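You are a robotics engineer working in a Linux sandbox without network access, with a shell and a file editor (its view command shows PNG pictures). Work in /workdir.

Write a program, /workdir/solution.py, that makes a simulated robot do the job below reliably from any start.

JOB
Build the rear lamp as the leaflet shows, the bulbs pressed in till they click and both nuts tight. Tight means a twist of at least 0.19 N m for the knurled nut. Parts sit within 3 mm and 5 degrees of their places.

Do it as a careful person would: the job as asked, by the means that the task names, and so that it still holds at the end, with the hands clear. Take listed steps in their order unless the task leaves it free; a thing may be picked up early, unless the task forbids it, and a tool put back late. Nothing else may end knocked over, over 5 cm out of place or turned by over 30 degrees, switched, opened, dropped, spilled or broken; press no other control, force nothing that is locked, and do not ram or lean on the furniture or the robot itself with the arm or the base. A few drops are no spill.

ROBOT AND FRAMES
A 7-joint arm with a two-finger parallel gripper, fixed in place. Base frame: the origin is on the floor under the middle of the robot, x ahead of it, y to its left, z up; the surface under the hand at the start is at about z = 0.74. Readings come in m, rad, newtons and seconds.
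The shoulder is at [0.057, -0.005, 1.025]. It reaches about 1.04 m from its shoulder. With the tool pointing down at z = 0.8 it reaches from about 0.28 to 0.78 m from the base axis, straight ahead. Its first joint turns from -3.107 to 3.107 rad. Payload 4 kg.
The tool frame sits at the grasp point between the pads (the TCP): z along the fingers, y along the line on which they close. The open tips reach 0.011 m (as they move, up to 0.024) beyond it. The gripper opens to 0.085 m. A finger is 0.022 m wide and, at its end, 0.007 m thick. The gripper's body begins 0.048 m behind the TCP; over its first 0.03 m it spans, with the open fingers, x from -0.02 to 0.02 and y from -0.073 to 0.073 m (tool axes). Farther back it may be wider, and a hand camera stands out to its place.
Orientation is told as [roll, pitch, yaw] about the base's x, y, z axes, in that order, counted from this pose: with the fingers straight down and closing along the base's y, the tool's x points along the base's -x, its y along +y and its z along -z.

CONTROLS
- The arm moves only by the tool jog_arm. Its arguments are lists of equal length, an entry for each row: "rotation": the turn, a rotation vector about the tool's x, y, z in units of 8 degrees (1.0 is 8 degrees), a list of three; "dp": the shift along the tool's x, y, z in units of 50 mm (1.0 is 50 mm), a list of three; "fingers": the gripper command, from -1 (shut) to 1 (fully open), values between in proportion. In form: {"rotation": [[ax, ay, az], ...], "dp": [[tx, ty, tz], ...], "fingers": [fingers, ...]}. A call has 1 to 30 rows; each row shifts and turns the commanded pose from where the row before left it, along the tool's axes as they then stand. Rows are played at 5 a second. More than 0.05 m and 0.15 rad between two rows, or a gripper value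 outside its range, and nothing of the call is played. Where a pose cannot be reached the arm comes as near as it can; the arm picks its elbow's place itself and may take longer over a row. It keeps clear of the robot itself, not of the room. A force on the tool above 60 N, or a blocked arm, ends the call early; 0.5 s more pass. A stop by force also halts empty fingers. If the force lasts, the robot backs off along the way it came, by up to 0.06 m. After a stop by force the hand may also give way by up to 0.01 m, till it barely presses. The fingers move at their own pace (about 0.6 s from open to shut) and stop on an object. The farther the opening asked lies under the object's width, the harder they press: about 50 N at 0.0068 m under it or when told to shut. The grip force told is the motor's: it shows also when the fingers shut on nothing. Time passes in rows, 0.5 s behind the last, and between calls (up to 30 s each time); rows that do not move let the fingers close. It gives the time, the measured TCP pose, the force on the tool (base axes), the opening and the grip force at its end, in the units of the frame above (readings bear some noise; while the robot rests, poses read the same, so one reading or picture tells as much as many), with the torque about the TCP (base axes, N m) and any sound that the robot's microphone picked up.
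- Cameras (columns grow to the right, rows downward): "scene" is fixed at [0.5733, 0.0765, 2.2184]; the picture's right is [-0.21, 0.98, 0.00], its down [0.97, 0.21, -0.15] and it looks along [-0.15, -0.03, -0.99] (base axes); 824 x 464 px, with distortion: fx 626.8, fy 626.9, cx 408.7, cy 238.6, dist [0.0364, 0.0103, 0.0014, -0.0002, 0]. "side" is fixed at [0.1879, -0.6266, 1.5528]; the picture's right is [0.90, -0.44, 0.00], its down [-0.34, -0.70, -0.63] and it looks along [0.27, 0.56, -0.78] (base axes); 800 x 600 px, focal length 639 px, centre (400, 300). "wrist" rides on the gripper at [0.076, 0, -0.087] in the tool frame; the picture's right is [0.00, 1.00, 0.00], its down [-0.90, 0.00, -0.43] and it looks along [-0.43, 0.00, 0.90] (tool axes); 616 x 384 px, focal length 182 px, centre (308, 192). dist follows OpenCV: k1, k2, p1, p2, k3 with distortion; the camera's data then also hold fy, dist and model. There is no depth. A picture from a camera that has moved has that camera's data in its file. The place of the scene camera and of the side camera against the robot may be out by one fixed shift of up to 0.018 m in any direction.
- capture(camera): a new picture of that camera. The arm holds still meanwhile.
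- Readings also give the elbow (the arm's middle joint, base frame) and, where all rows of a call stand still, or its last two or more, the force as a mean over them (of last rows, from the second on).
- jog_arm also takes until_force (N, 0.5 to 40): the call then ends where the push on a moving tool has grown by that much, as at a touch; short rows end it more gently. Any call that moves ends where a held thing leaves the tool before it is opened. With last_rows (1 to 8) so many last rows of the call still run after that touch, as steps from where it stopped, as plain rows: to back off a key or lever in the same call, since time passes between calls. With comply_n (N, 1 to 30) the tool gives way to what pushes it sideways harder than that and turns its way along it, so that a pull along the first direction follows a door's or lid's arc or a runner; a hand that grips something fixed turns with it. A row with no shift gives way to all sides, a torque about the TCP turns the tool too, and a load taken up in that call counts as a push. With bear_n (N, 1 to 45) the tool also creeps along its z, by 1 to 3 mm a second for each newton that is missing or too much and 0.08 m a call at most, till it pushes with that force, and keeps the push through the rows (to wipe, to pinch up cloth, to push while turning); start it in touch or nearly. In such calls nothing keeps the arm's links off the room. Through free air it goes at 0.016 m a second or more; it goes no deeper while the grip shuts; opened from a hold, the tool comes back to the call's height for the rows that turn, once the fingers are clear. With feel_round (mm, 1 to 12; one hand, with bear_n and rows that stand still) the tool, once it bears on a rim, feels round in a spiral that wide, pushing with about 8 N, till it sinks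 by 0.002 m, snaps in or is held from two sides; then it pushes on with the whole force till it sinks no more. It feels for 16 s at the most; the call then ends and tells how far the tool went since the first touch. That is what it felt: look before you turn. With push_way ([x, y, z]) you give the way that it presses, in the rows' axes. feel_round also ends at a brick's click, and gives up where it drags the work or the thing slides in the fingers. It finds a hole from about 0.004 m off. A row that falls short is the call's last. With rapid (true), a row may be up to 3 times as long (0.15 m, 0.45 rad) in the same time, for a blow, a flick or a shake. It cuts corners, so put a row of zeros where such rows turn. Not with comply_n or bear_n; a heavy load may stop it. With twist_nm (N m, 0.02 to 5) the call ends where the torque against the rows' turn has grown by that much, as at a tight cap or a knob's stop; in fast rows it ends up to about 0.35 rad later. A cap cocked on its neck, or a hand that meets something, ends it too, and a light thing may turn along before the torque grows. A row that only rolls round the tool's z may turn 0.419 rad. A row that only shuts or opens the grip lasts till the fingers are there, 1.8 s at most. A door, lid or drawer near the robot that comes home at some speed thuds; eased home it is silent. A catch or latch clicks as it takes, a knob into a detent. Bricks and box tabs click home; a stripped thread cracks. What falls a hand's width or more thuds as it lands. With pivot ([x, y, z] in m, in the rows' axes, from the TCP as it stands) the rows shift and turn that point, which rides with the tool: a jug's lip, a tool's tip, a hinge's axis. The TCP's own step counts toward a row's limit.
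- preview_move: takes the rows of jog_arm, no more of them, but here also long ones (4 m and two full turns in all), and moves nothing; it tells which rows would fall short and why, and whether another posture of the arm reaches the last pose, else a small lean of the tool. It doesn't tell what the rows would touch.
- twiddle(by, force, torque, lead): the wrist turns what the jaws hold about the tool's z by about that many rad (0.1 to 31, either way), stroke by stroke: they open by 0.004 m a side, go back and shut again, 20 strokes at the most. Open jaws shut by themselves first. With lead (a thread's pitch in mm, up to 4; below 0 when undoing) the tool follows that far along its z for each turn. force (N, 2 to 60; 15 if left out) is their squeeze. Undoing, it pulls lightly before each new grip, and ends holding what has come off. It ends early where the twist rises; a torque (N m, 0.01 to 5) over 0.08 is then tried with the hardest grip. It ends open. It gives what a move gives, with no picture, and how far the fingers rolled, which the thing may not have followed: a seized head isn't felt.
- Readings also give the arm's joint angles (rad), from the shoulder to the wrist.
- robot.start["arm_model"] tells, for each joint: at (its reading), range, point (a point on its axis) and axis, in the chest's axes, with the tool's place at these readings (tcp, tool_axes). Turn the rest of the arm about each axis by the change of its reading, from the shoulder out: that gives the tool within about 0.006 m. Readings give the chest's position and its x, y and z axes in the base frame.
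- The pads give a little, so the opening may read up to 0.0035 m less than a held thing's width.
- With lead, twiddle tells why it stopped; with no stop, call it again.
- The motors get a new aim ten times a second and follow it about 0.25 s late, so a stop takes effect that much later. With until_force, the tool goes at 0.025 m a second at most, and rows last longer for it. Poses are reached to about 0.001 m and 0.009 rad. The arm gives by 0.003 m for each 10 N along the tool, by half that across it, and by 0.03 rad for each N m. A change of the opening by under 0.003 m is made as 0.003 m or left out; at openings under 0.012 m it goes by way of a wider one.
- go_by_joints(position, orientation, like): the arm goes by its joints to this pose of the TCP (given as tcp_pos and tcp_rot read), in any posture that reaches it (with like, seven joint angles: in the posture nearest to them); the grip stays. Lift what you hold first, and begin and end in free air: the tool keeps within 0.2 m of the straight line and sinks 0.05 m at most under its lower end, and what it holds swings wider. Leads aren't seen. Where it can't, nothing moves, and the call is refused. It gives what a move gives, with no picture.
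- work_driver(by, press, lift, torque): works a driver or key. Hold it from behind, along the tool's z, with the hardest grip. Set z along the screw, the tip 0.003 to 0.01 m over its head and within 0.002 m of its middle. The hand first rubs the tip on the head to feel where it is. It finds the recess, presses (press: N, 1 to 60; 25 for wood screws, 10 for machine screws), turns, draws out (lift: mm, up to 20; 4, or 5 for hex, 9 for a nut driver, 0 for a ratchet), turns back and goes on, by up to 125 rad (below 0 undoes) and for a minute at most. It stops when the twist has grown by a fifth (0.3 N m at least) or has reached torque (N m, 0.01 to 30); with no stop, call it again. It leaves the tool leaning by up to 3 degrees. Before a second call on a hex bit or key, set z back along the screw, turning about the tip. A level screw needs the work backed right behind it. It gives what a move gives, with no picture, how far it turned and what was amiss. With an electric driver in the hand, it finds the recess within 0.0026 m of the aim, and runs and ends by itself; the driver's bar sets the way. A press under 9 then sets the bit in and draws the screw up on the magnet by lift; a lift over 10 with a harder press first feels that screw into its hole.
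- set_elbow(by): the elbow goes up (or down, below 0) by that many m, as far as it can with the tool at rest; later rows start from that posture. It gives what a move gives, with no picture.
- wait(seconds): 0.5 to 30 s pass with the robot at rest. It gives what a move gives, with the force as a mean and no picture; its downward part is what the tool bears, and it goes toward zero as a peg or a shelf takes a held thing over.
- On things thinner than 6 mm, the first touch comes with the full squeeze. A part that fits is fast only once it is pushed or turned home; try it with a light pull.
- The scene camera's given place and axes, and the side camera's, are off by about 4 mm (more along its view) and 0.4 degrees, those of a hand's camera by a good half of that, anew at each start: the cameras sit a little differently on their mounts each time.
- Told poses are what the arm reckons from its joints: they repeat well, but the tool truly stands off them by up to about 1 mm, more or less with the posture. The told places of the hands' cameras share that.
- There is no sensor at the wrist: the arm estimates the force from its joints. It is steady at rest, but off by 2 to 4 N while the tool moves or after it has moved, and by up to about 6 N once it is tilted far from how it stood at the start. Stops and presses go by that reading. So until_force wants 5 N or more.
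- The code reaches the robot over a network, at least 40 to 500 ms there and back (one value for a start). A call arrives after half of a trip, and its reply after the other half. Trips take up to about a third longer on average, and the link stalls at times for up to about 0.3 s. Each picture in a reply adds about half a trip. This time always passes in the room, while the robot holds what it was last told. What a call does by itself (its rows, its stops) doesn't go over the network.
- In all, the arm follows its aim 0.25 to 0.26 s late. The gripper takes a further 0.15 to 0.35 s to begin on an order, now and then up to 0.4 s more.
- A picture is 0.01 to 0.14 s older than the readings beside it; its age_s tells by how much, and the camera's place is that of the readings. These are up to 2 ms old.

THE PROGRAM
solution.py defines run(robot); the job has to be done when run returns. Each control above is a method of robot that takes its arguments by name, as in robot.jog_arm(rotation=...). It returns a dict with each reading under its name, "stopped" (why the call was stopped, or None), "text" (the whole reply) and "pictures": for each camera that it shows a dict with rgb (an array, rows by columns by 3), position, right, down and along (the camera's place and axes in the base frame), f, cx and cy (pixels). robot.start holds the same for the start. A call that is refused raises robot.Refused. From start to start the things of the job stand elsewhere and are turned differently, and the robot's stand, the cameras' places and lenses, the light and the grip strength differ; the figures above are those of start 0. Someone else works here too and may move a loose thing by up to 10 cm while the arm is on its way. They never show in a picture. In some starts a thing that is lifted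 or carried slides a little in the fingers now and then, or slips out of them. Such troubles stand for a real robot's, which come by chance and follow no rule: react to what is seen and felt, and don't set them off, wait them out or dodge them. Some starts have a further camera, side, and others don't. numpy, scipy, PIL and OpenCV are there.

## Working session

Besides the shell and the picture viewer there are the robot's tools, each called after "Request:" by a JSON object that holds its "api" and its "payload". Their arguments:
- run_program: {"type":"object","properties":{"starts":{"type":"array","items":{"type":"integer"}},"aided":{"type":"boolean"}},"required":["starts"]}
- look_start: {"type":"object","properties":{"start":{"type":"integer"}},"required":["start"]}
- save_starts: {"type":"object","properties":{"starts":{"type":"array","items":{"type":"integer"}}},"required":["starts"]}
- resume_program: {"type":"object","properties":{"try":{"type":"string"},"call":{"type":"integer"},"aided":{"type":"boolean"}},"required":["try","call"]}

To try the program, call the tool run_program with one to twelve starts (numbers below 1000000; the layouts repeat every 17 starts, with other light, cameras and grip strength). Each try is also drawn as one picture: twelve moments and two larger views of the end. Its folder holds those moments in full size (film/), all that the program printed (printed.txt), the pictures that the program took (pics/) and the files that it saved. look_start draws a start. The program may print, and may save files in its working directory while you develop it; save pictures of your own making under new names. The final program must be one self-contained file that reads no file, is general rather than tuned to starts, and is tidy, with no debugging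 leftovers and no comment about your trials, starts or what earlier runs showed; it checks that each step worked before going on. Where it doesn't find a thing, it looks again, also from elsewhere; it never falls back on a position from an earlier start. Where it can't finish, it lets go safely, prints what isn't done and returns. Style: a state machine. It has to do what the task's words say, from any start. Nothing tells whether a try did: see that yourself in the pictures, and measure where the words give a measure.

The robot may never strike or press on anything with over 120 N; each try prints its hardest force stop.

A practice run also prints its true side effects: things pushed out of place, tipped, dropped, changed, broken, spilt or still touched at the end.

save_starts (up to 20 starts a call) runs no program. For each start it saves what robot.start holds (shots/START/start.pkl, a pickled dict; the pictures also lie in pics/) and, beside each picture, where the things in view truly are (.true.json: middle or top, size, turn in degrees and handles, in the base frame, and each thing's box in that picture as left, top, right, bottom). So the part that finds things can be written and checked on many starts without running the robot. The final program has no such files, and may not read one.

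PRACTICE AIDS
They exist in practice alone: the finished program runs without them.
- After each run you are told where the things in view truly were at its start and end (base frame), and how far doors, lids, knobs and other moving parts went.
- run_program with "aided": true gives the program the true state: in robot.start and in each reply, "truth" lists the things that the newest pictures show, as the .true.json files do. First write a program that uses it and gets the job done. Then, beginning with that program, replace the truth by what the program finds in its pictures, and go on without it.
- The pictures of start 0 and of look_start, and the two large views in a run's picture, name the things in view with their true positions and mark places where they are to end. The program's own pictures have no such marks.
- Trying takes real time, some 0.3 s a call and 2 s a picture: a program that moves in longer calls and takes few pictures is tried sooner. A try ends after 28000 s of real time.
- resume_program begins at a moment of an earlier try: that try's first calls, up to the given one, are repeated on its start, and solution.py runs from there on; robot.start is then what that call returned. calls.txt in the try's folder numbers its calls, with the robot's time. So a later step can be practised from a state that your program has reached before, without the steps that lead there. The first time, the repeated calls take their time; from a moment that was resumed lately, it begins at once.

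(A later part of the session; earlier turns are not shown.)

```bash
cd /workdir && cat src/30_view.py src/35_stencil.py src/40_parts.py
```

```text
# ---------------------------------------------------------------- pictures and edge fitting

CAMERA_AT = vec(0.0757, 0.0, -0.0856)


def hand_hulls(width):
    """Convex pieces of the gripper in the tool frame, as the hand camera sees them."""
    tip, y = tip_reach(width), width / 2
    pad = box_corners((-0.011, 0.011), (y, y + 0.0075), (tip, tip - 0.038))
    back = np.vstack([box_corners((-0.008, 0.008), (y + 0.004, y + 0.011), (tip - 0.01,)),
                      box_corners((-0.0135, 0.0135), (y + 0.001, y + 0.021), (tip - 0.036, tip - 0.052))])
    links = np.vstack([box_corners((-0.0195, 0.0195), (y + 0.001, y + 0.016), (tip - 0.04,)),
                       box_corners((-0.0195, 0.0195), (y + 0.016, y + 0.033), (tip - 0.047,)),
                       box_corners((-0.0195, 0.0195), (0.004, 0.075), (-0.085,))])
    body = box_corners((-0.03, 0.03), (-0.03, 0.03), (-0.05, -0.085))
    return [body] + [piece * (1, side, 1) for piece in (pad, back, links) for side in (1, -1)]


class View:
    """A picture with its camera; for the hand camera also the tool's pose and what the gripper hides."""

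    def __init__(self, picture, width=None, mount=None):
        self.rgb = np.asarray(picture["rgb"], np.float32)
        self.size = vec(self.rgb.shape[1], self.rgb.shape[0])
        self.focal = vec(picture["f"], picture.get("fy", picture["f"]))
        self.centre = vec(picture["cx"], picture["cy"]) - 0.5
        self.distortion = picture.get("dist")
        axes = np.array([picture["right"], picture["down"], picture["along"]]).T
        self.told = Pose(picture["position"], Rotation.from_matrix(axes).as_matrix())
        self.camera = self.told
        self.width = width
        self.open = np.ones(self.rgb.shape[:2], np.uint8)
        if mount is not None:
            self.tool = self.told @ mount.told.inv()
            self.camera = self.tool @ mount.true
            for hull in hand_hulls(width):
                self.hide(self.tool(hull))

    def soft(self):
        """The picture, smoothed and with its colour cast taken out."""
        return cv2.GaussianBlur(self.rgb, (0, 0), 0.6) * self.gains

    def vivid(self):
        """The picture with a further channel that sets warm colours off against all others, lit or not."""
        r, _, b = cv2.split(self.rgb * self.gains)
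        return np.dstack([0.5 * self.rgb, 110 * np.tanh((r - b - 15) / 35)])

    def gains(self):
        return (BENCH_RGB / bench_colour(self)).astype(np.float32)

    def project(self, points, camera=None):
        camera = camera or self.camera
        local = (np.asarray(points, float) - camera.p) @ camera.R
        xy = local[..., :2] / np.maximum(local[..., 2:], 1e-3)
        if self.distortion is not None:
            k1, k2, p1, p2, k3 = self.distortion
            x, y = xy[..., 0], xy[..., 1]
            r2 = np.minimum(x * x + y * y, 4.0)
            gain = 1 + r2 * (k1 + r2 * (k2 + r2 * k3))
            xy = np.stack([x * gain + 2 * p1 * x * y + p2 * (r2 + 2 * x * x),
                           y * gain + p1 * (r2 + 2 * y * y) + 2 * p2 * x * y], -1)
        return xy * self.focal + self.centre

    def hide(self, points, grow=2):
        """Leaves the outline of a convex body out of all later measurements."""
        hull = cv2.convexHull(np.clip(self.project(points), -4000, 4000).round().astype(np.int32))
        cv2.fillConvexPoly(self.open, hull, 0)
        cv2.polylines(self.open, [hull], True, 0, 2 * grow - 1)

    def masked(self, hulls, afresh=False):
        """A twin of this view with further bodies left out."""
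        twin = copy.copy(self)
        twin.open = np.ones_like(self.open) if afresh else self.open.copy()
        for hull in hulls:
            twin.hide(hull)
        return twin

    def sample(self, image, pixels, how=cv2.INTER_LINEAR):
        pixels = np.clip(pixels, -100, 10000).astype(np.float32)
        grid = pixels.reshape(len(pixels), -1, 2)
        values = cv2.remap(image, grid[..., 0], grid[..., 1], how, borderMode=cv2.BORDER_CONSTANT)
        return values.reshape(pixels.shape[:-1] + image.shape[2:])

    def sees(self, points):
        return self.sample(self.open, self.project(points), cv2.INTER_NEAREST) > 0

    def tint_at(self, name, points):
        """How much the picture looks like that kind of surface at each point; 0 where it is hidden."""
        return tint_of(name, self.sample(self.soft, self.project(points))) * self.sees(points)

    def find_edges(self, points, tangents, reach, vivid):
        """Looks across each model edge for a change of colour: its pixel, its normal and its strength."""
        at = self.project(points)
        along = self.project(points + 1e-4 * tangents) - at
        along /= np.maximum(np.linalg.norm(along, axis=1, keepdims=True), 1e-9)
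        normal = np.stack([-along[:, 1], along[:, 0]], 1)
        offsets = np.arange(-reach - 1, reach + 1.01, 0.25)
        across = at[:, None] + offsets[None, :, None] * normal[:, None]
        image = self.vivid if vivid else self.rgb
        profile = sum(self.sample(image, across + side * along[:, None], cv2.INTER_CUBIC) for side in (-0.7, 0, 0.7))
        slope = np.linalg.norm(profile[:, 4:] - profile[:, :-4], axis=2) / 3
        offsets = offsets[2:-2]
        peak = (slope[:, 1:-1] >= slope[:, :-2]) & (slope[:, 1:-1] >= slope[:, 2:])
        merit = np.sqrt(slope[:, 1:-1]) * np.exp(-0.5 * (offsets[1:-1] / (0.9 * reach)) ** 2) * peak
        best, rows = merit.argmax(1) + 1, np.arange(len(at))
        left, top, right = (slope[rows, best + k] for k in (-1, 0, 1))
        offset = offsets[best] + 0.125 * (left - right) / np.minimum(left - 2 * top + right, -1e-6)
        seen = self.sample(self.open, across[:, ::4], cv2.INTER_NEAREST).min(1) > 0
        return at + np.clip(offset, -reach, reach)[:, None] * normal, normal, top * (merit.max(1) > 0), seen


class Mount:
    """The hand camera in the tool frame: as the robot tells it, and as it truly sits."""

    def __init__(self):
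        lean = math.asin(0.4305)
        along = vec(-math.sin(lean), 0, math.cos(lean))
        self.told = Pose(CAMERA_AT, np.array([[0, 1, 0], np.cross(along, [0, 1, 0]), along]).T)
        self.true = self.told


class Edges:
    """Points on a model's edges, in its own frame, with their tangents."""

    def __init__(self, *pieces, vivid=False):
        self.vivid = vivid
        self.points = np.vstack([piece[0] for piece in pieces])
        self.tangents = np.vstack([piece[1] for piece in pieces])


def ring(centre, radius, count):
    """A level circle: points, tangents and outward normals."""
    angles = (np.arange(count) + 0.5) * 2 * math.pi / count
    out = np.stack([np.cos(angles), np.sin(angles), np.zeros(count)], 1)
    return np.array(centre) + radius * out, np.cross(UP, out), out


def only(piece, keep):
    return tuple(part[keep] for part in piece)


def facing(piece, eye):
    """Which points of a rim have their wall turned towards the eye."""
    return np.einsum("ij,ij->i", eye - piece[0], piece[2]) > 0


def flanks(centre, radius, low, high, eye, count):
    """The two outlines of an upright cylinder."""
    towards = flat(eye - np.array(centre))
    angle = math.acos(min(1.0, radius / max(norm(towards), 1e-6)))
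    points = [flat(centre) + radius * heading(bearing(towards) + side * angle) + UP * z
              for side in (1, -1) for z in np.linspace(low, high, count)]
    return np.array(points), np.repeat([UP, -UP], count, axis=0)


class Fit:
    """The result of matching a model to pictures."""

    def __init__(self, x, count, seen):
        self.x, self.count, self.share, self.merit = x, count, count / max(seen, 1), 2 * count - seen


def fit_edges(items, sigma, reaches=(6, 3, 1.5, 1.5), least=10.0):
    """Finds the parameters x, with the prior spreads sigma, that lay model edges on picture edges.

    Each item is (view, model, place): model(eye) gives the edges seen from a point, and place(x) gives
    the model's pose and the camera's (None for the view's own).
    """
    sigma = np.array(sigma, float)
    x = np.zeros(len(sigma))
    for reach in reaches:
        matches, seen_count = [], 0
        for view, model, place in items:
            pose, camera = place(x)
            back = view.camera @ (camera or view.camera).inv() @ pose
            edges = model(back.inv()(view.camera.p))
            pixels, normals, strength, seen = view.find_edges(back(edges.points), edges.tangents @ back.R.T, reach, edges.vivid)
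            good = seen & (strength > least)
            seen_count += int(seen.sum())
            matches.append((view, place, edges.points[good], pixels[good], normals[good]))

        def misses(u):
            parts = []
            for view, place, points, pixels, normals in matches:
                pose, camera = place(u * sigma)
                parts.append(np.einsum("ij,ij->i", view.project(pose(points), camera) - pixels, normals))
            return np.concatenate(parts)

        u, scale = x / sigma, max(0.35, reach / 4)
        for _ in range(4):
            miss = misses(u)
            slopes = np.stack([(misses(u + 1e-3 * e) - miss) * 1e3 for e in np.eye(len(u))], 1)
            for _ in range(3):
                weight = 1 / (1 + (miss / scale) ** 2) / (3 * scale) ** 2
                information = slopes.T @ (slopes * weight[:, None]) + np.eye(len(u))
                step = -np.linalg.solve(information, slopes.T @ (weight * miss) + u)
                u, miss = u + step, miss + slopes @ step
        x = u * sigma
    return Fit(x, int((np.abs(misses(u)) < 0.7).sum()), seen_count)


# ---------------------------------------------------------------- finding things by colour and shape

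TABLE = 0.74
BENCH_RGB = vec(110, 140, 156)


def ramp(x, start, end):
    return np.clip((x - start) / (end - start), 0, 1)


def bench_colour(view):
    """The colour of the bench top in this picture: the bluest of the common ones."""
    spots = np.array([heading(a) * r + UP * TABLE for a in np.arange(-1.2, 1.7, 0.02) for r in np.arange(0.25, 0.95, 0.01)])
    colours = view.sample(view.rgb, view.project(spots[view.sees(spots)]))
    colours = colours[colours.sum(1) > 150]
    if len(colours) < 50:
        return BENCH_RGB
    blue = (colours[:, 2] - colours[:, 0]) / (colours.sum(1) + 30)
    middle = np.sort(blue)[int(0.88 * len(blue))]
    for _ in range(4):
        middle = blue[abs(blue - middle) < 0.025].mean()
    return np.median(colours[abs(blue - middle) < 0.025], 0)


def tint_of(name, colours):
    """How much each colour looks like that kind of surface, from 0 to 1."""
    if name.startswith("no "):
        return 1 - tint_of(name[3:], colours)
    r, g, b = np.moveaxis(colours, -1, 0)
    total = r + g + b + 30
    warm, leafy, light = (r - b) / total, (2 * g - r - b) / total, (r + g + b) / float(BENCH_RGB.sum())
    plain = [(abs(leafy - 0.02), 0.13, 0.07)]
    grey = plain + [(warm, -0.08, -0.045), (warm, 0.13, 0.07)]
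    ramps = {"bench": plain + [(warm, -0.045, -0.075)],
             "grey": grey,
             "dark": grey + [(light, 1.15, 0.75)],
             "pale": grey + [(light, 0.75, 1.15)],
             "white": grey + [(light, 1.0, 1.4)],
             "green": [(leafy, 0.1, 0.17), (warm, 0.06, 0.0)],
             "amber": [(warm, 0.24, 0.34), (leafy, -0.3, -0.15), (light, 0.45, 0.7)],
             "red": [(leafy, -0.15, -0.3)],
             "wood": [(warm, 0.04, 0.12), (leafy, -0.25, -0.12)],
             "brass": [(warm, 0.0, 0.14), (leafy, 0.02, 0.08)]}
    return math.prod(ramp(*limits) for limits in ramps[name])


class Stencil:
    """How a thing looks from above. Each layer is (tint, region(x, y), weight); the score is their product."""

    def __init__(self, half, cell, yaws, least, *layers):
        self.half, self.cell, self.yaws, self.least, self.layers = half, cell, yaws, least, layers

    def grid(self, radius):
        ticks = np.arange(-math.ceil(radius / self.cell), math.ceil(radius / self.cell) + 1) * self.cell
        return np.meshgrid(ticks, ticks, indexing="ij")

    def find(self, view, centre, radius, yaws=None, leniency=1.0):
        """The best places within radius of centre and at its height, as (score, pose), best first."""
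        x, y = self.grid(radius + self.half)
        pixels = view.project(np.stack([x, y, 0 * x], -1) + centre)
        seen = view.sample(view.open, pixels, cv2.INTER_NEAREST).astype(np.float32)
        plans = [view.sample(tint_of(tint, view.soft), pixels) * seen for tint, _, _ in self.layers]
        u, v = self.grid(self.half)
        best, best_yaw = np.zeros_like(seen), np.zeros_like(seen)
        for yaw in self.yaws if yaws is None else yaws:
            score = (np.hypot(x, y) < radius).astype(np.float32)
            along, across = u * math.cos(yaw) + v * math.sin(yaw), v * math.cos(yaw) - u * math.sin(yaw)
            for plan, (_, region, weight) in zip(plans, self.layers):
                mask = region(along, across).astype(np.float32)
                tint, share = (cv2.filter2D(image, -1, mask / mask.sum()) for image in (plan, seen))
                score *= np.clip(tint / np.maximum(0.7 * share + 0.3, 0.6), 0, 1) ** weight
            best_yaw[score > best] = yaw
            best = np.maximum(best, score)
        found = []
        while len(found) < 4 and best.max() > leniency * self.least:
            at = np.unravel_index(best.argmax(), best.shape)
            found.append((float(best[at]), upright(centre + vec(x[at], y[at], 0), best_yaw[at])))
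            best[np.hypot(x - x[at], y - y[at]) < min(self.half, 0.05)] = 0
        return found


def disc(inner, outer, places=(0.0,)):
    return lambda x, y: sum((inner <= np.hypot(x - at, y)) & (np.hypot(x - at, y) < outer) for at in places) > 0


def strip(half_x, y_from, y_to):
    return lambda x, y: (abs(x) < half_x) & (y_from <= abs(y)) & (abs(y) < y_to)


def without(region, gap):
    return lambda x, y: region(x, y) & ~gap(x, y)


HALF_TURN, FULL_TURN = np.radians(np.arange(0, 180, 5)), np.radians(np.arange(0, 360, 30))


# ---------------------------------------------------------------- the kit
# Each part's frame sits in the middle of its underside, z up; a plate's x runs along it.
# The housing's frame sits in the middle of its top face, x towards the amber end.

PITCH, STUD_X, STUD_R, STUD_TOP = 0.062, 0.125, 0.003, 0.036
SOCKET_TOP, HOUSING_TOP = 0.014, 0.032
PLATE_HALF = vec(0.14, 0.029)
LENS_R, LENS_BORE, LENS_TOP, FLANGE_R, FLANGE_TOP = 0.023, 0.0208, 0.032, 0.0265, 0.003
NUT_R, NUT_TOP, COLLAR_R, NUT_COLLAR = 0.013, 0.017, 0.008, 0.005
CAP_R, CAP_TOP, GLASS_R, BULB_TOP = 0.0072, 0.018, 0.009, 0.038
BULB_LIES = math.radians(85)
SOCKETS, STUDS = (PITCH, 0.0, -PITCH), (STUD_X, -STUD_X)
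LAMP_HALF, LAMP_TOP, RAIL_TOP = vec(0.1428, 0.0318), SOCKET_TOP + LENS_TOP, 0.014
PAD_DEPTH, FINGER_HALF = 0.007, 0.011
STIFF = 1e-5
LAMP_BODY = box_corners(*[(-h, h) for h in LAMP_HALF], (-0.02, SOCKET_TOP))
< truncated lines 317-402 >
...@ mount.true.R)

    def housing_at(x):
        return housing.nudged(vec(*x[6:9], 0, 0, x[9]))

    def items_of(view):
        def on_housing(x):
            return housing_at(x), view.tool @ seat(x)

        return [(view, housing_edges, on_housing), (view.masked([housing(LAMP_BODY)]), jig_edges, on_housing),
                (view.masked([], afresh=True), lambda eye: pad_edges(view.width), lambda x: (view.tool, view.tool @ seat(x)))]

    fit = fit_edges([item for view in views for item in items_of(view)],
                    [0.004] * 3 + [0.007] * 3 + [0.006, 0.006, 0.0002, 0.04], (8, 6, 4, 2, 1.5, 1.5))
    return seat(fit.x), housing_at(fit.x), fit


class Grasp:
    """A way to take a part: the pads close on the anchor, with the finger tips no lower than the floor.

    From a direct grasp the part can be fitted; from the others it is first laid down elsewhere, and from one
    that rights it a part that lies on its side can be stood up. A grasp of no width is a hook: the closed
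    fingers go into a window of the part, to draw it nearer.
    """

    def __init__(self, anchor, floor, yaw, pitch, width, gap, cost, direct=False, rights=False):
        R = tool_axes(yaw, pitch)
        tip = anchor + PAD_DEPTH * R[:, 2]
        tip[2] = max(tip[2], floor + FINGER_HALF * abs(math.sin(pitch)))
        self.tool = Pose(tip - tip_reach(width) * R[:, 2], R)
        self.width, self.opening, self.cost, self.direct, self.rights = width, width + 2 * gap, cost, direct, rights


def attitudes(middle, tilts, yaws=FULL_TURN):
    """Poses with the part's point at that height in the origin, and its axis tilted every way."""
    return [Pose(R=turn(UP * yaw) @ turn([0, tilt, 0])) @ Pose(UP * -middle)
            for tilt in tilts for yaw in (yaws if 0 < tilt < math.pi else [0.0])]


class Part:
    """What all parts share. The heights of a fitting are those of the underside, above the housing's top:

    it is lined up at entry, lowered towards aim, let go if it got as deep as enough, and ends at seat.
    """

    squeeze, wider = 0.003, 0.006
    lever = 0.03
    aside = 0.0
    headings = ()
    swivels, sway, creep = (0.0,), (0.01, 0.015, 0.01), 0.0006
    foot = np.zeros((1, 3))
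    play = (0.002, 0.002, 0.0003, 0.002, 0.002, STIFF)
    tumble = (0.005, 0.005, 0.005, 0.3, 0.3, STIFF)

    def colour_share(self, view, pose):
        points = pose(self.skin)
        return float(view.tint_at(self.tint, points).sum() / max(view.sees(points).sum(), len(points) / 3))

    def lowest(self, pose):
        return pose(self.body)[:, 2].min()

    def lying(self, pose):
        """How the part comes to rest when it is let go in this pose."""
        return upright(flat(pose.p) + UP * TABLE, pose.yaw)

    def layings(self, pose):
        """The turns about the line between the pads that may be made before the part is laid down, best first."""
        return [lambda across: np.eye(3)]

    def seat_yaws(self, held):
        """The part's turns on the lamp that bring the hand to one of the allowed headings."""
        return [angle - bearing(held.R[1]) + math.pi / 2 for angle in self.headings]


class Plate(Part):
    """A flat part with three windows and a stud hole at each end."""

    squeeze, lever, aside = 0.06, STUD_X, 0.07
    swivels, sway = (0.0, 0.12, -0.12, 0.25, -0.25), (0.02, 0.06, 0.01)
    foot = box_corners(STUDS, (0,), (0,))
    play = (0.002, 0.002, 0.0005, 0.01, 0.005, 0.02)
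    tumble = (0.006, 0.006, 0.006, 0.2, 0.08, 0.05)
    skin = box_corners((-0.135, -0.113, -0.095, -0.031, 0.031, 0.095, 0.113, 0.135), (-0.02, 0.02), (0.004,))
    attitudes = [Pose(R=turn([roll, pitch, 0])) for roll in (0, 0.35, -0.35) for pitch in (0, 0.12, -0.12, 0.24, -0.24)]

    def __init__(self, name, tint, thickness, window, seat, entry, enough, dip, collar=0.0):
        self.name, self.tint, self.thickness, self.window, self.collar = name, tint, thickness, window, collar
        self.seat, self.entry, self.aim, self.enough, self.dip = seat, entry, seat - 0.003, enough, dip
        self.body = box_corners(np.linspace(-1, 1, 9) * PLATE_HALF[0], PLATE_HALF[1] * vec(-1, 1), (0, thickness + collar))
        self.plan_height = RAIL_TOP + thickness
        face, windows = without(strip(0.135, 0, 0.026), disc(0, window + 0.003, SOCKETS)), disc(window - 0.012, window - 0.003, SOCKETS)
        self.stencil = Stencil(0.15, 0.004, HALF_TURN, 0.4, (tint, face, 1.5), ("no " + tint, windows, 0.7),
                               ("bench", strip(0.13, 0.034, 0.044), 0.5))
        shade = "dark" if tint == "grey" else tint
        self.blob = Stencil(0.15, 0.004, HALF_TURN, 0.2, (shade, face, 1.5), ("no " + shade, windows, 0.3),
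                            ("no " + shade, strip(0.13, 0.034, 0.044), 0.5))

    def edges(self, eye):
        top = self.thickness
        pieces = [clean_rim(rounded_rectangle(PLATE_HALF, 0.0123, top), eye)]
        pieces += [ring((x, 0, top), 0.0033, 12) for x in STUDS]
        pieces += [clean_rim(hole((x, 0, top + self.collar), self.window, 36), eye) for x in SOCKETS]
        return Edges(*pieces)

    def guesses(self, spot):
        level = [(spot.at_height(TABLE + z), [0.005, 0.005, 0.0005, 0.002, 0.002, 0.05], 1.0) for z in (RAIL_TOP, 0.0)]
        leaning = [(spot.at_height(TABLE + 0.01).nudged(vec(0, 0, 0, roll, 0, 0)), [0.005, 0.005, 0.005, 0.12, 0.06, 0.05], 0.9)
                   for roll in (0.0, 0.3, -0.3)]
        return level + leaning

    def grasps(self, pose):
        roll = abs(pose.R[2, 1])
        width, sag = 2 * PLATE_HALF[1] * math.sqrt(1 - roll ** 2) + self.thickness * roll, PLATE_HALF[1] * roll
        found = []
        for side in (1, -1):
            yaw = bearing(-side * pose.R[:, 0])
            for x, cost in ((0.031, 0.0), (0.0, 0.2), (0.06, 0.4), (-0.031, 0.5), (-0.07, 1.0), (0.08, 1.0)):
                anchor = pose((side * x, 0, 0)) - UP * sag
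                found += [Grasp(anchor, max(TABLE + 0.001, anchor[2] - self.dip), yaw, pitch, width, gap,
                                cost + 2 * abs(pitch) + tightness + 20 * max(0.0, roll - 0.1), roll < 0.06 and abs(x) < 0.065)
                          for pitch in (0.0, -0.2, 0.2, -0.4, 0.4, -0.7) for gap, tightness in ((0.01, 0), (0.005, 0.3), (0.0025, 0.6))]
            if self.window > 0.02:
                found += [Grasp(pose((x, 0, 0)), TABLE + 0.001, yaw + math.pi / 2, pitch, PITCH - 2 * self.window + 0.004, 0.014,
                                0.5 + 2 * abs(pitch)) for x in (-PITCH / 2, PITCH / 2) for pitch in (0.0, -0.4, -0.7, -0.85)]
        if self.window > 0.015:
            found += [Grasp(pose((0, 0, self.thickness)), TABLE + 0.003, bearing(-pose.p), -pitch, 0.0, 0.0,
                            pitch + (1 if roll > 0.06 else -1)) for pitch in (0.0, 0.3, 0.5, 0.65, 0.8, 0.95)]
        return found

    def seat_yaws(self, held):
        return [0.0, math.pi]


class Turned(Part):
    """A round part that stands on its underside and is taken by its waist."""

    creep = 0.0002

    def guesses(self, spot):
        step = self.radius / 3.3
        return [(spot.at_height(TABLE).shifted(by), [step, step, 0.0003, 0.002, 0.002, STIFF], 1.0)
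                for by in box_corners((0, -step, step), (0, -step, step), (0,))]

    def grasps(self, pose):
        axis = pose.R[:, 2]
        yaws = FULL_TURN if abs(axis[2]) > 0.98 else bearing(axis) + FULL_TURN[::6]
        return [Grasp(pose((0, 0, self.waist)), self.lowest(pose) + self.clearance, yaw, pitch, 2 * self.radius, self.gap,
                      2 * abs(pitch), axis[2] > 0.995 and abs(pitch) <= self.steepest,
                      axis[2] < 0.7 and tool_axes(yaw, pitch)[:, 2] @ axis < -0.7)
                for yaw in yaws for pitch in (0.0, -0.2, 0.2, -0.4, 0.4, -0.6, 0.6, -0.8, -1.0)]

    def lying(self, pose):
        return super().lying(pose) if pose.R[2, 2] > 0.7 else pose

    def layings(self, pose):
        def turned_to(tilt, across):
            axis = pose.R[:, 2]
            return turn(across * (tilt - math.atan2(axis @ np.cross(across, UP), axis[2])))

        return [functools.partial(turned_to, tilt) for tilt in (0.0, 0.3, -0.3, 1.6, -1.6) if math.cos(tilt) > pose.R[2, 2] - 0.4]


class Lens(Turned):
    radius, waist, clearance, gap, steepest = LENS_R, 0.019, 0.008, 0.012, 0.4
    dome = lathe([(LENS_R, FLANGE_TOP), (LENS_R, LENS_TOP - 0.002), (LENS_R - 0.0017, LENS_TOP - 0.0003)])
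    body = np.vstack([dome, lathe([(FLANGE_R, 0), (FLANGE_R, FLANGE_TOP)])])[::4]
    skin = lathe([(0.017, 0.008), (0.017, 0.026)])[::6]
    attitudes = attitudes(LENS_TOP / 2, (0, 0.45, 0.95, 1.5, math.pi))
    plan_height, squeeze, wider, aside = 0.025, 0.0035, 0.01, 0.08
    seat = SOCKET_TOP
    entry, aim, enough = seat + 0.01, seat - 0.003, seat + 0.004
    headings = (0.0, math.pi)

    def __init__(self, colour):
        self.name = colour + " lens"
        self.tint, shade = ("grey", "pale") if colour == "white" else (colour, colour)
        self.stencil = Stencil(0.05, 0.002, [0.0], 0.45, (colour, disc(0, 0.021), 2.0), ("no " + shade, disc(0.036, 0.048), 2.0))
        self.blob = Stencil(0.05, 0.002, [0.0], 0.2, (self.tint, disc(0, 0.02), 2.0), (shade, disc(0, 0.025), 0.7),
                            ("no " + colour, disc(0.032, 0.044), 1.0), ("no " + self.tint, disc(0.032, 0.044), 0.3))

    def edges(self, eye):
        dome = outline(self.dome, eye, 64)
        top, flange = ring((0, 0, LENS_TOP - 0.001), LENS_R - 0.0004, 48), ring((0, 0, FLANGE_TOP), FLANGE_R, 48)
        if eye[2] < 0:
            return Edges(only(dome, dome[0][:, 2] > 0.012 - 0.02 * unit(eye)[2]), ring((0, 0, 0), FLANGE_R, 64),
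                         ring((0, 0, 0), LENS_BORE, 32))
        return Edges(only(dome, dome[0][:, 2] > 0.012), only(top, facing(top, eye)), only(flange, facing(flange, eye)))


class Nut(Turned):
    name, tint = "nut", "grey"
    radius, waist, clearance, gap, steepest = NUT_R, 0.013, 0.004, 0.009, 0.0
    wheel = lathe([(NUT_R, NUT_COLLAR), (NUT_R, NUT_TOP - 0.0005)])
    body = np.vstack([wheel, lathe([(COLLAR_R, 0)])])[::4]
    skin = ring((0, 0, NUT_TOP - 0.003), 0.008, 12)[0]
    attitudes = attitudes(0.011, (0, 0.45, 0.95, 1.57, 2.6, math.pi))
    plan_height = 0.014
    seat = 0.023
    entry, aim, enough = STUD_TOP + 0.003, STUD_TOP - 0.012, STUD_TOP - 0.004
    headings = FULL_TURN
    stencil = Stencil(0.03, 0.0015, [0.0], 0.45, ("grey", disc(0.004, 0.012), 1.5), ("no wood", disc(0, 0.018), 2.0),
                      ("no grey", disc(0.02, 0.029), 2.0), ("bench", disc(0.02, 0.029), 0.5))
    blob = Stencil(0.03, 0.0015, [0.0], 0.15, ("pale", disc(0, 0.011), 1.0), ("no pale", disc(0.018, 0.026), 1.0))

    def edges(self, eye):
        rise = unit(eye - UP * NUT_TOP / 2)[2]
        top = [ring((0, 0, NUT_TOP - 0.0005), NUT_R - 0.0001, 40), ring((0, 0, NUT_TOP), STUD_R, 20)]
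        if rise > 0.6:
            return Edges(*top)
        under = [ring((0, 0, 0), COLLAR_R, 24), ring((0, 0, 0), STUD_R, 12)]
        return Edges(outline(self.wheel, eye, 48), *(top if rise > 0.2 else under if rise < -0.2 else []))


class Bulb(Part):
    name, tint, squeeze = "bulb", "brass", 0.0025
    cap = lathe([(CAP_R - 0.0015, 0), (CAP_R, 0.0018), (CAP_R, CAP_TOP)])
    glass = lathe([(CAP_R, CAP_TOP), (GLASS_R, CAP_TOP + 0.004), (GLASS_R, BULB_TOP - 0.004), (0.006, BULB_TOP)])
    body = np.vstack([cap, glass])[::6]
    skin = box_corners((-0.003, 0.003), (-0.003, 0.003), (0.004, 0.009, 0.014))
    attitudes = attitudes(CAP_TOP / 2, (0.9, 1.48, 1.95))
    plan_height = 0.009
    play = (0.0005, 0.002, 0.003, 0.1, 0.02, STIFF)
    seat = 0.0
    entry, aim, enough = SOCKET_TOP + 0.003, SOCKET_TOP - 0.009, SOCKET_TOP - 0.006
    headings = [side * angle for side in (1, -1) for angle in (0.7, 1.0, 1.3, 1.84, 2.14, 2.44)]
    stencil = Stencil(0.025, 0.0015, [0.0], 0.3, ("brass", disc(0, 0.007), 1.0),
                      ("no wood", disc(0.014, 0.024), 1.5), ("bench", disc(0.014, 0.024), 0.5))
    blob = Stencil(0.025, 0.0015, [0.0], 0.15, ("brass", disc(0, 0.007), 1.0), ("no brass", disc(0.014, 0.022), 1.0))

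    def edges(self, eye):
        cap, glass = outline(self.cap, eye, 56), outline(self.glass, eye, 24)
        neck = ring((0, 0, CAP_TOP), CAP_R, 24)
        return Edges(only(cap, cap[0][:, 2] < CAP_TOP - 0.001), only(neck, facing(neck, eye)),
                     only(glass, glass[0][:, 2] > CAP_TOP + 0.003), vivid=True)

    def guesses(self, spot):
        return [(spot.at_height(TABLE + 0.0077) @ attitude, [0.0005, 0.003, 0.003, 0.3, 0.03, STIFF], 1.0)
                for attitude in attitudes(CAP_TOP / 2, (BULB_LIES,))]

    def lying(self, pose):
        return upright(flat(pose.p) + UP * (TABLE + 0.007), bearing(pose.R[:, 2])) @ Pose(R=turn([0, BULB_LIES, 0]))

    def grasps(self, pose):
        along, floor = bearing(pose.R[:, 2]), self.lowest(pose) + 0.002
        slope = float(np.clip(math.acos(pose.R[2, 2]) - BULB_LIES, -0.75, 0.25))
        found = [Grasp(pose((0, 0, 0.027)), floor + 0.001, along, -math.pi / 4 - slope, 2 * GLASS_R, gap, cost, True)
                 for gap, cost in ((0.01, 0.0), (0.005, 0.3))]
        for flip in (0.0, math.pi):
            for pitch in (0.0, -0.4, 0.4, -0.7, -0.9):
                for skew in (0.0, 0.4, -0.4):
                    cost = abs(pitch) + 2 * abs(skew)
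                    found.append(Grasp(pose((0, 0, 0.024)), floor, along + flip + skew, pitch, 2 * GLASS_R, 0.007 + 0.02 * abs(skew), cost))
                found.append(Grasp(pose((0, 0, BULB_TOP / 2)), floor, along + flip + math.pi / 2, pitch, BULB_TOP, 0.008, 1 + abs(pitch)))
        return found


GASKET = Plate("gasket", "green", 0.004, 0.0118, seat=0.0, entry=STUD_TOP + 0.003, enough=0.008, dip=0.003)
REFLECTOR = Plate("reflector", "pale", 0.010, 0.0175, seat=0.004, entry=STUD_TOP + 0.003, enough=0.01, dip=0.001, collar=0.006)
BEZEL = Plate("bezel", "grey", 0.006, 0.0238, seat=SOCKET_TOP + FLANGE_TOP, entry=LAMP_TOP + 0.003, enough=0.025, dip=0.002)
PLATES, NUT, BULB = (GASKET, REFLECTOR, BEZEL), Nut(), Bulb()
STEPS = ([(GASKET, 0.0), (REFLECTOR, 0.0)] + [(BULB, x) for x in SOCKETS]
         + [(Lens(colour), x) for colour, x in zip(("amber", "red", "white"), SOCKETS)]
         + [(BEZEL, 0.0)] + [(NUT, x) for x in STUDS])

HOUSING_STENCIL = Stencil(0.17, 0.004, HALF_TURN, 0.2, ("dark", without(strip(0.135, 0, 0.028), disc(0, 0.015, SOCKETS)), 2.0),
                          ("wood", strip(0.16, 0.036, 0.054), 0.7), ("no dark", strip(0.16, 0.036, 0.054), 0.5),
                          ("no bench", disc(0, 0.022, SOCKETS), 1.0))
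LEAFLET_STENCIL = Stencil(0.24, 0.005, None, 0.2, ("white", lambda x, y: (abs(y) < 0.205) & (0 < x) & (x < 0.025), 1.0),
                          ("no bench", lambda x, y: (abs(y) < 0.2) & (0 < x) & (x < 0.1), 2.0),
                          ("bench", lambda x, y: (abs(y) < 0.22) & (-0.03 < x) & (x < 0), 1.0),
                          ("bench", strip(0.015, 0.215, 0.235), 0.3))
```

```bash
cd /workdir && sed -n 14,110p src/40_parts.py
```

```text
PAD_DEPTH, FINGER_HALF = 0.007, 0.011
STIFF = 1e-5
LAMP_BODY = box_corners(*[(-h, h) for h in LAMP_HALF], (-0.02, SOCKET_TOP))
JIG_BOARD = box_corners((-0.1594, 0.1594), (-0.0515, 0.0515), (-HOUSING_TOP, -0.0215))


def rounded_rectangle(half, corner, z):
    """The rim of a plate: points, tangents and outward normals."""
    points, normals = [], []
    for side in (1, -1):
        for x in np.linspace(-1, 1, 45) * (half[0] - corner):
            points.append((x, side * half[1], z))
            normals.append((0, side, 0))
        for y in np.linspace(-1, 1, 8) * (half[1] - corner):
            points.append((side * half[0], y, z))
            normals.append((side, 0, 0))
        for angle in (0.3, 0.8, 1.3, -0.3, -0.8, -1.3):
            out = heading(angle) * (side, 1, 1)
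            points.append(vec(*((half - corner) * np.sign(out[:2])), z) + corner * out)
            normals.append(out)
    return np.array(points), np.cross(UP, normals), np.array(normals, float)


def lathe(profile, centre=(0, 0, 0)):
    """Points on a turned body, from its (radius, height) profile."""
    return np.vstack([ring(vec(*centre) + UP * z, radius, 48)[0] for radius, z in profile])


def outline(body, eye, count):
    """The outline of a convex body as seen from the eye."""
    look = turn(swing(UP, unit(body.mean(0) - eye)))
    local = (body - eye) @ look
    image = (1000 * local[:, :2] / local[:, 2:]).astype(np.float32)
    corners = cv2.convexHull(image, returnPoints=False).ravel()
    corners = np.r_[corners, corners[0]]
    ends = np.r_[0, np.cumsum(np.linalg.norm(np.diff(image[corners], axis=0), axis=1))]
    at = (np.arange(count) + 0.5) * ends[-1] / count
    piece = np.searchsorted(ends, at) - 1
    steps = np.diff(body[corners], axis=0)[piece]
    part = (at - ends[piece]) / (ends[piece + 1] - ends[piece])
    return body[corners][piece] + steps * part[:, None], steps / np.linalg.norm(steps, axis=1, keepdims=True)


def clean_rim(rim, eye):
    """The stretches of a top rim that hide their wall, so that they make one edge only."""
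    sight = eye - rim[0]
    return only(rim, np.einsum("ij,ij->i", sight, rim[2]) < 0.04 * np.linalg.norm(sight, axis=1))


def hole(centre, radius, count):
    points, tangents, out = ring(centre, radius, count)
    return points, tangents, -out


def housing_edges(eye, covered=0.0):
    """What shows of the housing while the plates on it reach up to that height."""
    pieces = [flanks((x, 0, 0), STUD_R, covered + 0.004, STUD_TOP - 0.003, eye, 8) for x in STUDS]
    pieces = [only(piece, np.full(16, norm(flat(eye) - (x, 0, 0)) > 0.3 * eye[2])) for piece, x in zip(pieces, STUDS)]
    if covered <= SOCKET_TOP:
        pieces += [hole((x, 0, SOCKET_TOP), 0.0075, 24) for x in SOCKETS]
    if covered < SOCKET_TOP:
        pieces += [clean_rim(ring((x, 0, SOCKET_TOP), 0.0107, 24), eye) for x in SOCKETS]
    if covered == 0:
        pieces.append(clean_rim(rounded_rectangle(LAMP_HALF, 0.0144, 0.0), eye))
    return Edges(*pieces)


def jig_edges(eye):
    return Edges(outline(JIG_BOARD, eye, 160), vivid=True)


def pad_edges(width):
    """The edges of the pads' inner faces, in the tool frame."""
    tip = tip_reach(width)
    ends = [(x, side * width / 2, tip) for side in (1, -1) for x in np.linspace(-0.008, 0.006, 8)]
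    backs = [(-0.0107, side * width / 2, tip - z) for side in (1, -1) for z in np.linspace(0.004, 0.03, 12)]
    return Edges((np.array(ends), np.tile([1.0, 0, 0], (len(ends), 1))), (np.array(backs), np.tile(UP, (len(backs), 1))))


def fit_pose(sights, guess, sigma, reaches=(6, 3, 1.5, 1.5)):
    """Refines a pose from (view, model) pairs; sigma tells how far it may shift and turn in its own axes."""
    fit = fit_edges([(view, model, lambda x: (guess.nudged(x), None)) for view, model in sights], sigma, reaches)
    return guess.nudged(fit.x), fit


def calibrate(views, mount, housing):
    """Finds the hand camera's true seat and the housing together, from the housing, its jig and the open fingers."""
    def seat(x):
        return Pose(mount.true.p + x[:3], turn(x[3:6]) @ mount.true.R)

    def housing_at(x):
        return housing.nudged(vec(*x[6:9], 0, 0, x[9]))

    def items_of(view):
        def on_housing(x):
            return housing_at(x), view.tool @ seat(x)
```

```bash
cd /workdir && cat src/50_bench.py src/55_hand.py
```

```text
# ---------------------------------------------------------------- the bench and what stands on it

CLUTTER = 0.036
FRONT_EDGE = 0.17
LEAFLET_HALF, LEAFLET_DEPTH, LEAFLET_TOP = 0.21, 0.2, 0.275
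LEAFLET_BODY = np.vstack([box_corners((0, LEAFLET_DEPTH), (-LEAFLET_HALF, LEAFLET_HALF), (0,)),
                          box_corners((0.08, LEAFLET_DEPTH), (-LEAFLET_HALF, LEAFLET_HALF), (LEAFLET_TOP,))])


def finger_points(opening, width):
    """Points on the open fingers, as low as they come while they close to a width; tool frame."""
    y, tip = opening / 2, tip_reach(width)
    finger = box_corners((-0.012, -0.004, 0.004, 0.012), (y + 0.001, y + 0.009), tip - vec(0, 0.01, 0.02, 0.03))
    return np.vstack([finger, finger * (1, -1, 1)])


def hand_points(opening):
    """Points on the hand behind the fingers, its camera and the wrist; tool frame."""
    y, tip = opening / 2, tip_reach(opening)
    knuckle = np.vstack([box_corners((-0.0135, 0, 0.0135), (y, y + 0.021), (tip - 0.036,)),
                         box_corners((-0.0195, 0, 0.0195), (y + 0.016, y + 0.033), (tip - 0.047,)),
                         box_corners((-0.02, 0.02), (0.045, 0.073), (-0.08,))])
    palm = box_corners((-0.03, 0, 0.03), (-0.025, 0, 0.025), (-0.05, -0.08))
    camera = Mount().told(box_corners((-0.023, 0, 0.023), (-0.023, 0, 0.023), (0.002, -0.026)))
    boxes = np.vstack([box_corners((-0.06,), (-0.025, 0, 0.025), (-0.11, -0.15)), box_corners((0.085,), (-0.045, 0, 0.045), (-0.18,))])
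    wrist = lathe([(0.048, -0.13), (0.048, -0.2), (0.055, -0.26), (0.07, -0.32)])[::6]
    return np.vstack([knuckle, knuckle * (1, -1, 1), palm, camera, boxes, wrist])


class Bench:
    """Knows where the lamp and the leaflet stand and what is on the lamp, and so where the hand may go."""

    def __init__(self):
        self.lamp = None
        self.leaflet = None
        self.fitted = []
        self.plates = []

    @property
    def covered(self):
        """How high the plates on the housing reach."""
        return max([0.0] + [part.seat + part.thickness for part, _ in self.fitted if part in PLATES])

    def standing(self):
        """The bodies of the bulbs, lenses and nuts on the lamp."""
        return [self.lamp(part.body + (x, 0, part.seat)) for part, x in self.fitted if part not in PLATES]

    def hulls(self):
        """The bodies that are left out when a loose part is looked for."""
        studs = [self.lamp(NUT.body + (x, 0, NUT.seat)) for x in STUDS]
        sockets = [self.lamp(Lens.body + (x, 0, Lens.seat)) for x in SOCKETS]
        return [self.lamp(LAMP_BODY), *studs, *sockets] + ([self.leaflet(LEAFLET_BODY)] if self.leaflet else [])

    def solids(self):
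        """The lamp as boxes along its axis: (x, half length, half width, top)."""
        boxes = [(0.0, *LAMP_HALF, self.covered)] + [(x, STUD_R, STUD_R, STUD_TOP) for x in STUDS]
        boxes += [(x, 0.011, 0.011, SOCKET_TOP) for x in SOCKETS]
        for part, x in self.fitted:
            half, _, top = part.body.max(0)
            boxes += [] if part in PLATES else [(x, 0.9 * half, 0.9 * half, part.seat + top)]
        return np.array(boxes)

    def headroom(self, points, floor, margin):
        """How far the lowest of the points is above the floor, the lamp and the leaflet, each grown by margin."""
        ground = np.full(len(points), floor)
        if self.lamp:
            x, y, _ = self.lamp.inv()(points).T[:, :, None]
            at, half_x, half_y, top = self.solids().T
            if margin > 0.01:
                at, (half_x, half_y), top = 0.0, LAMP_HALF, LAMP_TOP
            inside = (abs(x - at) < half_x + margin) & (abs(y) < half_y + margin)
            ground = np.maximum(ground, (inside * (self.lamp.p[2] + top + min(margin, 0.012))).max(1))
        if self.leaflet:
            x, y, _ = self.leaflet.inv()(points).T
            spare = margin + 0.008
            inside = (abs(y) < LEAFLET_HALF + spare) & (-spare < x) & (x < LEAFLET_DEPTH + spare)
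            ground = np.maximum(ground, inside * (TABLE + np.minimum(3.3 * (x + spare), LEAFLET_TOP + spare)))
        return float((points[:, 2] - ground).min())

    def risk(self, tool, opening, width, views):
        """Infinite if the hand would hit something fixed; else grows with its low points not seen over bare bench."""
        fingers, hand = tool(finger_points(opening, width)), tool(hand_points(opening))
        if self.headroom(fingers, TABLE - 0.002, 0.0) < 0 or self.headroom(hand, TABLE + 0.008, 0.005) < 0:
            return math.inf
        points = np.vstack([fingers, hand])
        bare = np.max([view.tint_at("bench", points) for view in views] or [np.ones(len(points))], axis=0)
        blocked = 0.6 * ramp(bare, 0.5, 0.2) * ramp(points[:, 2] - TABLE, CLUTTER + 0.004, 0.012)
        for plate in self.plates:
            local = plate.inv()(points)
            blocked += ramp((PLATE_HALF - abs(local[:, :2])).min(1), 0.0, 0.003) * (local[:, 2] < 0.012)
        return float(blocked.sum())

    def overhang(self, path):
        """How many poses of a path lie out beyond the bench's front edge."""
        return sum(self.lamp.inv()(pose.p)[1] > FRONT_EDGE for pose in path)

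    def routes(self, start, goal, points, centre):
        """Ways from start to goal that keep the points clear of everything, as low as they can."""
        found = []
        for dip in (0.0, 0.1, 0.3):
            for extra_turns in (0, 1, -1):
                way = [start] + arc(start, goal, centre, dip, extra_turns)
                needs = vec(*(pose.p[2] - min(0, self.headroom(pose(points), TABLE + CLUTTER + 0.012, 0.02)) for pose in way))
                apart = np.maximum(abs(np.subtract.outer(range(len(way)), range(len(way)))) - 1, 0)
                way = [pose.at_height(z) for pose, z in zip(way, (needs - 0.03 * apart).max(1))]
                found.append(line(start, way[0]) + way[1:] + line(way[-1], goal))
        return found

    def lamp_in(self, view):
        """The lamp as this picture shows it, which takes out what the arm's posture adds to the error."""
        view = view.masked(self.standing())
        sights = [(view, lambda eye: housing_edges(eye, self.covered)),
                  (view.masked([self.lamp(LAMP_BODY), *(self.lamp(part.body + UP * part.seat) for part, _ in self.fitted if part in PLATES)]), jig_edges)]
        seen, fit = fit_pose(sights, self.lamp, [0.0007, 0.0007, 0.0002, STIFF, STIFF, 0.002], (3, 1.5, 1.5))
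        return seen if fit.share > 0.5 and fit.count > 25 else self.lamp

    def locate_fallen(self, views, part, near, radius=0.13):
        """The pose of such a part in any attitude, also on top of other things, from two close pictures."""
        views = [view.masked(self.standing() + [self.leaflet(LEAFLET_BODY)]) for view in views]
        spots = [(score * min(part.colour_share(view, spot @ part.attitudes[0]) for view in views), spot)
                 for height in np.arange(0.008, 0.085, 0.007)
                 for score, spot in part.blob.find(views[0], flat(near) + UP * (TABLE + height), radius)]
        guesses = [spot @ attitude for _, spot in sorted(spots, key=lambda entry: -entry[0])[:6] for attitude in part.attitudes]
        sights = [(view, part.edges) for view in views]
        rough = sorted((fit_pose(sights, guess, part.tumble, (6, 3, 1.5)) for guess in guesses), key=lambda entry: -entry[1].count)
        fits = [fit_pose(sights, pose, part.tumble, (3, 2, 1.5, 1.5)) for pose, _ in rough[:8]]
        fits = [(pose, fit) for pose, fit in fits
                if all(looks_right(view, part, pose, fit, 0.5) for view in views) and -0.004 < self.headroom(pose(part.body), TABLE, 0.0) < CLUTTER]
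        return best_fit(fits)[0] if fits else None


def fit_held(view, part, holds):
    """Finds a part anew in the hand, given the poses that it has had there.

    Returns its pose (None if it does not show), and whether it has slid or swivelled to a new one.
    """
    across = view.tool.R[:, 1]
    ahead = unit(np.cross(across, UP))
    pads = Pose(view.tool(UP * (tip_reach(view.width) - PAD_DEPTH)), np.array([ahead, across, np.cross(ahead, across)]).T)

    def fit_from(hold, start, sigma, reaches):
        between = pads.inv() @ view.tool @ hold
        fit = fit_edges([(view, part.edges, lambda x: (pads.nudged(start + x) @ between, None))], sigma, reaches)
        return view.tool.inv() @ pads.nudged(start + fit.x) @ between, fit

    def merit(entry):
        return entry[1].merit

    firm = max((fit_from(hold, np.zeros(6), (part.creep, 0.0002, 0.001, 0.01, 0.005, 0.005), (3, 1.5, 1.5)) for hold in holds), key=merit)
    loose = max((fit_from(holds[0], vec(0, 0, -down, 0, swivel, 0), (1.5 * part.creep, 0.0003, 0.003, *part.sway), (5, 3, 1.5, 1.5))
                 for down in (0.002, 0.007, 0.012, 0.017) for swivel in part.swivels), key=merit)
    slid = merit(loose) > merit(firm) + 8 + 0.1 * firm[1].count
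    pose, fit = loose if slid else firm
    return (pose, slid) if fit.share > 0.45 else (None, False)


def best_fit(fits):
    return max(fits, key=lambda entry: entry[1].count)


def looks_right(view, part, pose, fit, least=0.55):
    return fit.share > least and fit.count > 36 * least and part.colour_share(view, pose) > 0.8 * least


def seen_again(view, part, pose, least=0.38):
    """The part's pose refined in a new picture; None if it is not there."""
    pose, fit = fit_pose([(view, part.edges)], pose, part.play, (4, 3, 1.5, 1.5))
    return pose if looks_right(view, part, pose, fit, least) or (fit.share > least + 0.17 and fit.count > 20) else None


def locate(view, part, near, radius=0.13):
    """The pose of such a part as it lies ready near a point, from a close picture; None if there is none."""
    found = []
    for score, spot in part.stencil.find(view, flat(near) + UP * (TABLE + part.plan_height), radius, leniency=0.4):
        fits = [(*fit_pose([(view, part.edges)], guess, sigma), trust) for guess, sigma, trust in part.guesses(spot)]
        pose, fit, _ = max(fits, key=lambda entry: entry[1].count * entry[2])
        if looks_right(view, part, pose, fit):
            found.append((fit.share + score - norm(flat(pose.p - near)), pose))
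    return max(found, key=lambda entry: entry[0])[1] if found else None


def seen_in_place(view, part, place):
    """The pose of a part that is in a place on the lamp or straight above it; None if the picture shows none."""
    pose, fit = best_fit(fit_pose([(view, part.edges)], place.raised(by), (0.001, 0.001, 0.002, 0.02, 0.02, 0.01), (4, 3, 1.5, 1.5))
                         for by in (0.0, 0.005, 0.01))
    return pose if looks_right(view, part, pose, fit, 0.5) else None


# ---------------------------------------------------------------- the hand with its camera

HIGH = 1.12
LOOKING = 0.078


class Hand:
    """Moves the arm round the bench, carries a part and takes the pictures."""

    def __init__(self, robot):
        self.robot, self.arm, self.bench, self.mount = robot, Arm(robot), Bench(), Mount()
        self.fixed = {name: np.zeros(3) for name in robot.start["pictures"] if name != "wrist"}
        self.part, self.held, self.holds = None, None, []

    @property
    def carries(self):
        return self.arm.load_width is not None

    def points(self):
        own = [finger_points(self.arm.width, self.arm.width), hand_points(self.arm.width)]
        return np.vstack(own + ([self.held(self.part.body)] if self.carries else []))

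    def azimuth(self, point):
        return bearing(point - self.arm.kin.shoulder)

    def routes(self, goal):
        """The ways to a pose, best first; a load is kept over the bench."""
        routes = self.bench.routes(self.arm.aim, goal, self.points(), self.arm.kin.shoulder)
        return sorted(routes, key=lambda route: len(route) + (10 * self.bench.overhang(route) if self.carries else 0))

    def go(self, goal):
        """Travels to a pose over everything that stands on the bench."""
        arm = self.arm
        least = min(0.1, arm.kin.margin(arm.joints) - 0.02)
        route = next((route for route in self.routes(goal) if arm.kin.follow(route, arm.joints) > least), None)
        if route and not arm.play(route) and "force" in arm.stopped:
            raise Trouble("the hand met something on its way")
        if arm.miss(goal) > 0.015:
            self.rise()
            self.repose(self.azimuth(goal.p))
            arm.play(max(self.routes(goal), key=lambda route: min(0.1, arm.kin.follow(route, arm.joints))))
        if arm.miss(goal, 0.0) > 0.002:
            arm.aim = arm.pose
            arm.move(goal)
        if arm.miss(goal) > 0.008:
            raise Trouble("a pose could not be reached")

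    def rise(self):
        """Goes up clear of the bench and draws in."""
        arm = self.arm
        arm.move(arm.aim.at_height(max(arm.aim.p[2], TABLE + 0.12)))
        outwards = flat(arm.aim.p - arm.kin.shoulder)
        arm.move(arm.aim.shifted(-unit(outwards) * max(0.0, norm(outwards) - 0.5)).at_height(HIGH))

    def lookout(self, azimuth):
        return Pose(flat(self.arm.kin.shoulder) + 0.4 * heading(azimuth) + UP * HIGH, tool_axes(azimuth + math.pi, -0.5))

    def repose(self, azimuth):
        """Goes by the joints to a lookout, in stages if it is far round."""
        here = self.azimuth(self.arm.pose.p)
        for stage in np.linspace(here, azimuth, int(abs(azimuth - here) / 1.3) + 2)[1:]:
            self.arm.repose(self.lookout(stage))

    def straight_down(self, point):
        return Pose(point, tool_axes(self.azimuth(point) + math.pi))

    def look(self):
        self.arm.rest()
        return View(self.robot.capture(camera="wrist")["pictures"]["wrist"], self.arm.width, self.mount)

    def look_round(self):
        """New pictures from the fixed cameras, by name, with the arm left out."""
        views = {}
        for name, shift in self.fixed.items():
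            views[name] = View(self.robot.capture(camera=name)["pictures"][name]).masked(self.arm.hulls())
            views[name].camera = views[name].told.shifted(shift)
        return views

    def viewpoint(self, target, distance, yaw, pitch, slant):
        """The tool's pose that puts the camera at a distance from a target, looking down at that slant."""
        sight = tool_axes(yaw, slant)[:, 2]
        return Pose(target - distance * sight, tool_axes(yaw, pitch)) @ Pose(-CAMERA_AT)

    def look_from(self, options):
        """Takes a picture from the best of some (cost, pose); None if the hand can be at none of them."""
        points = self.points()
        clear = [(cost, self.arm.kin.ease(pose), pose) for cost, pose in options
                 if self.bench.headroom(pose(points), TABLE + CLUTTER + 0.012, 0.015) > 0]
        rated = [(cost - ease, pose) for cost, ease, pose in clear if ease > 0]
        if not rated:
            return None
        self.go(min(rated, key=lambda entry: entry[0])[1])
        return self.look()

    def look_at(self, target, distance=0.2):
        """Looks at a point from above, as straight down as it can."""
        outwards = self.azimuth(target) + math.pi
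        return self.look_from([(abs(slant) + 0.3 * abs(swivel) + 5 * farther,
                                self.viewpoint(target, distance + farther, outwards + swivel, pitch, slant))
                               for swivel in (0.0, 0.8, -0.8, 1.6, -1.6) for farther in (0.0, 0.04)
                               for pitch, slant in ((-0.35, 0.0), (0.0, 0.1), (-0.6, -0.3), (-0.85, -0.5), (0.0, 0.4), (0.3, 0.4))])

    def look_from_beside(self):
        """Looks at the same place as before, from a hand's width to one side."""
        return self.look_from([(5 * (higher - abs(aside)), (self.arm.aim @ Pose((0, aside, 0))).raised(higher))
                               for aside in (0.09, -0.09, 0.05, -0.05) for higher in (0.0, 0.04)])

    def look_at_load(self):
        """Takes a picture and finds the carried part in the hand anew; returns the view with the part left out."""
        view = self.look()
        held, slid = fit_held(view, self.part, self.holds)
        self.held = held or self.held
        if slid:
            self.holds.append(held)
        return view.masked([(view.tool @ self.held)(self.part.body)])

    def make_room(self):
        """Spreads the fingers a little, which eases aside a loose neighbour that stopped them on their way down."""
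        arm, opening = self.arm, self.arm.opening
        arm.grip(min(OPEN, opening + 0.009))
        arm.move(arm.aim.raised(0.005))
        arm.grip(opening)

    def close(self, part, pose, grasp):
        """Shuts the fingers on a part, which squares it up between the pads."""
        arm = self.arm
        arm.grip(max(0.0, grasp.width - part.squeeze))
        if not arm.grips(grasp.width, part.wider):
            arm.grip(grasp.opening)
            raise Trouble(f"the fingers did not close on the {part.name}")
        error = arm.pose.inv() @ grasp.tool
        self.held = Pose(error.p * (1, 0, 1), turn(turn_of(error.R) * (0, 1, 0))) @ grasp.tool.inv() @ pose
        self.part, self.holds, arm.load_width = part, [self.held], arm.width

    def let_go(self, gap=0.006):
        self.arm.grip(min(OPEN, self.arm.width + 2 * gap))
        self.arm.move(self.arm.aim.raised(0.06), 0.02)

    def set_down(self):
        """Lowers whatever is between the fingers till it bears on something, and lets go."""
        self.arm.load_width = None
        self.arm.feel(TABLE + 0.005, 0.004)
        self.let_go(0.008)
```

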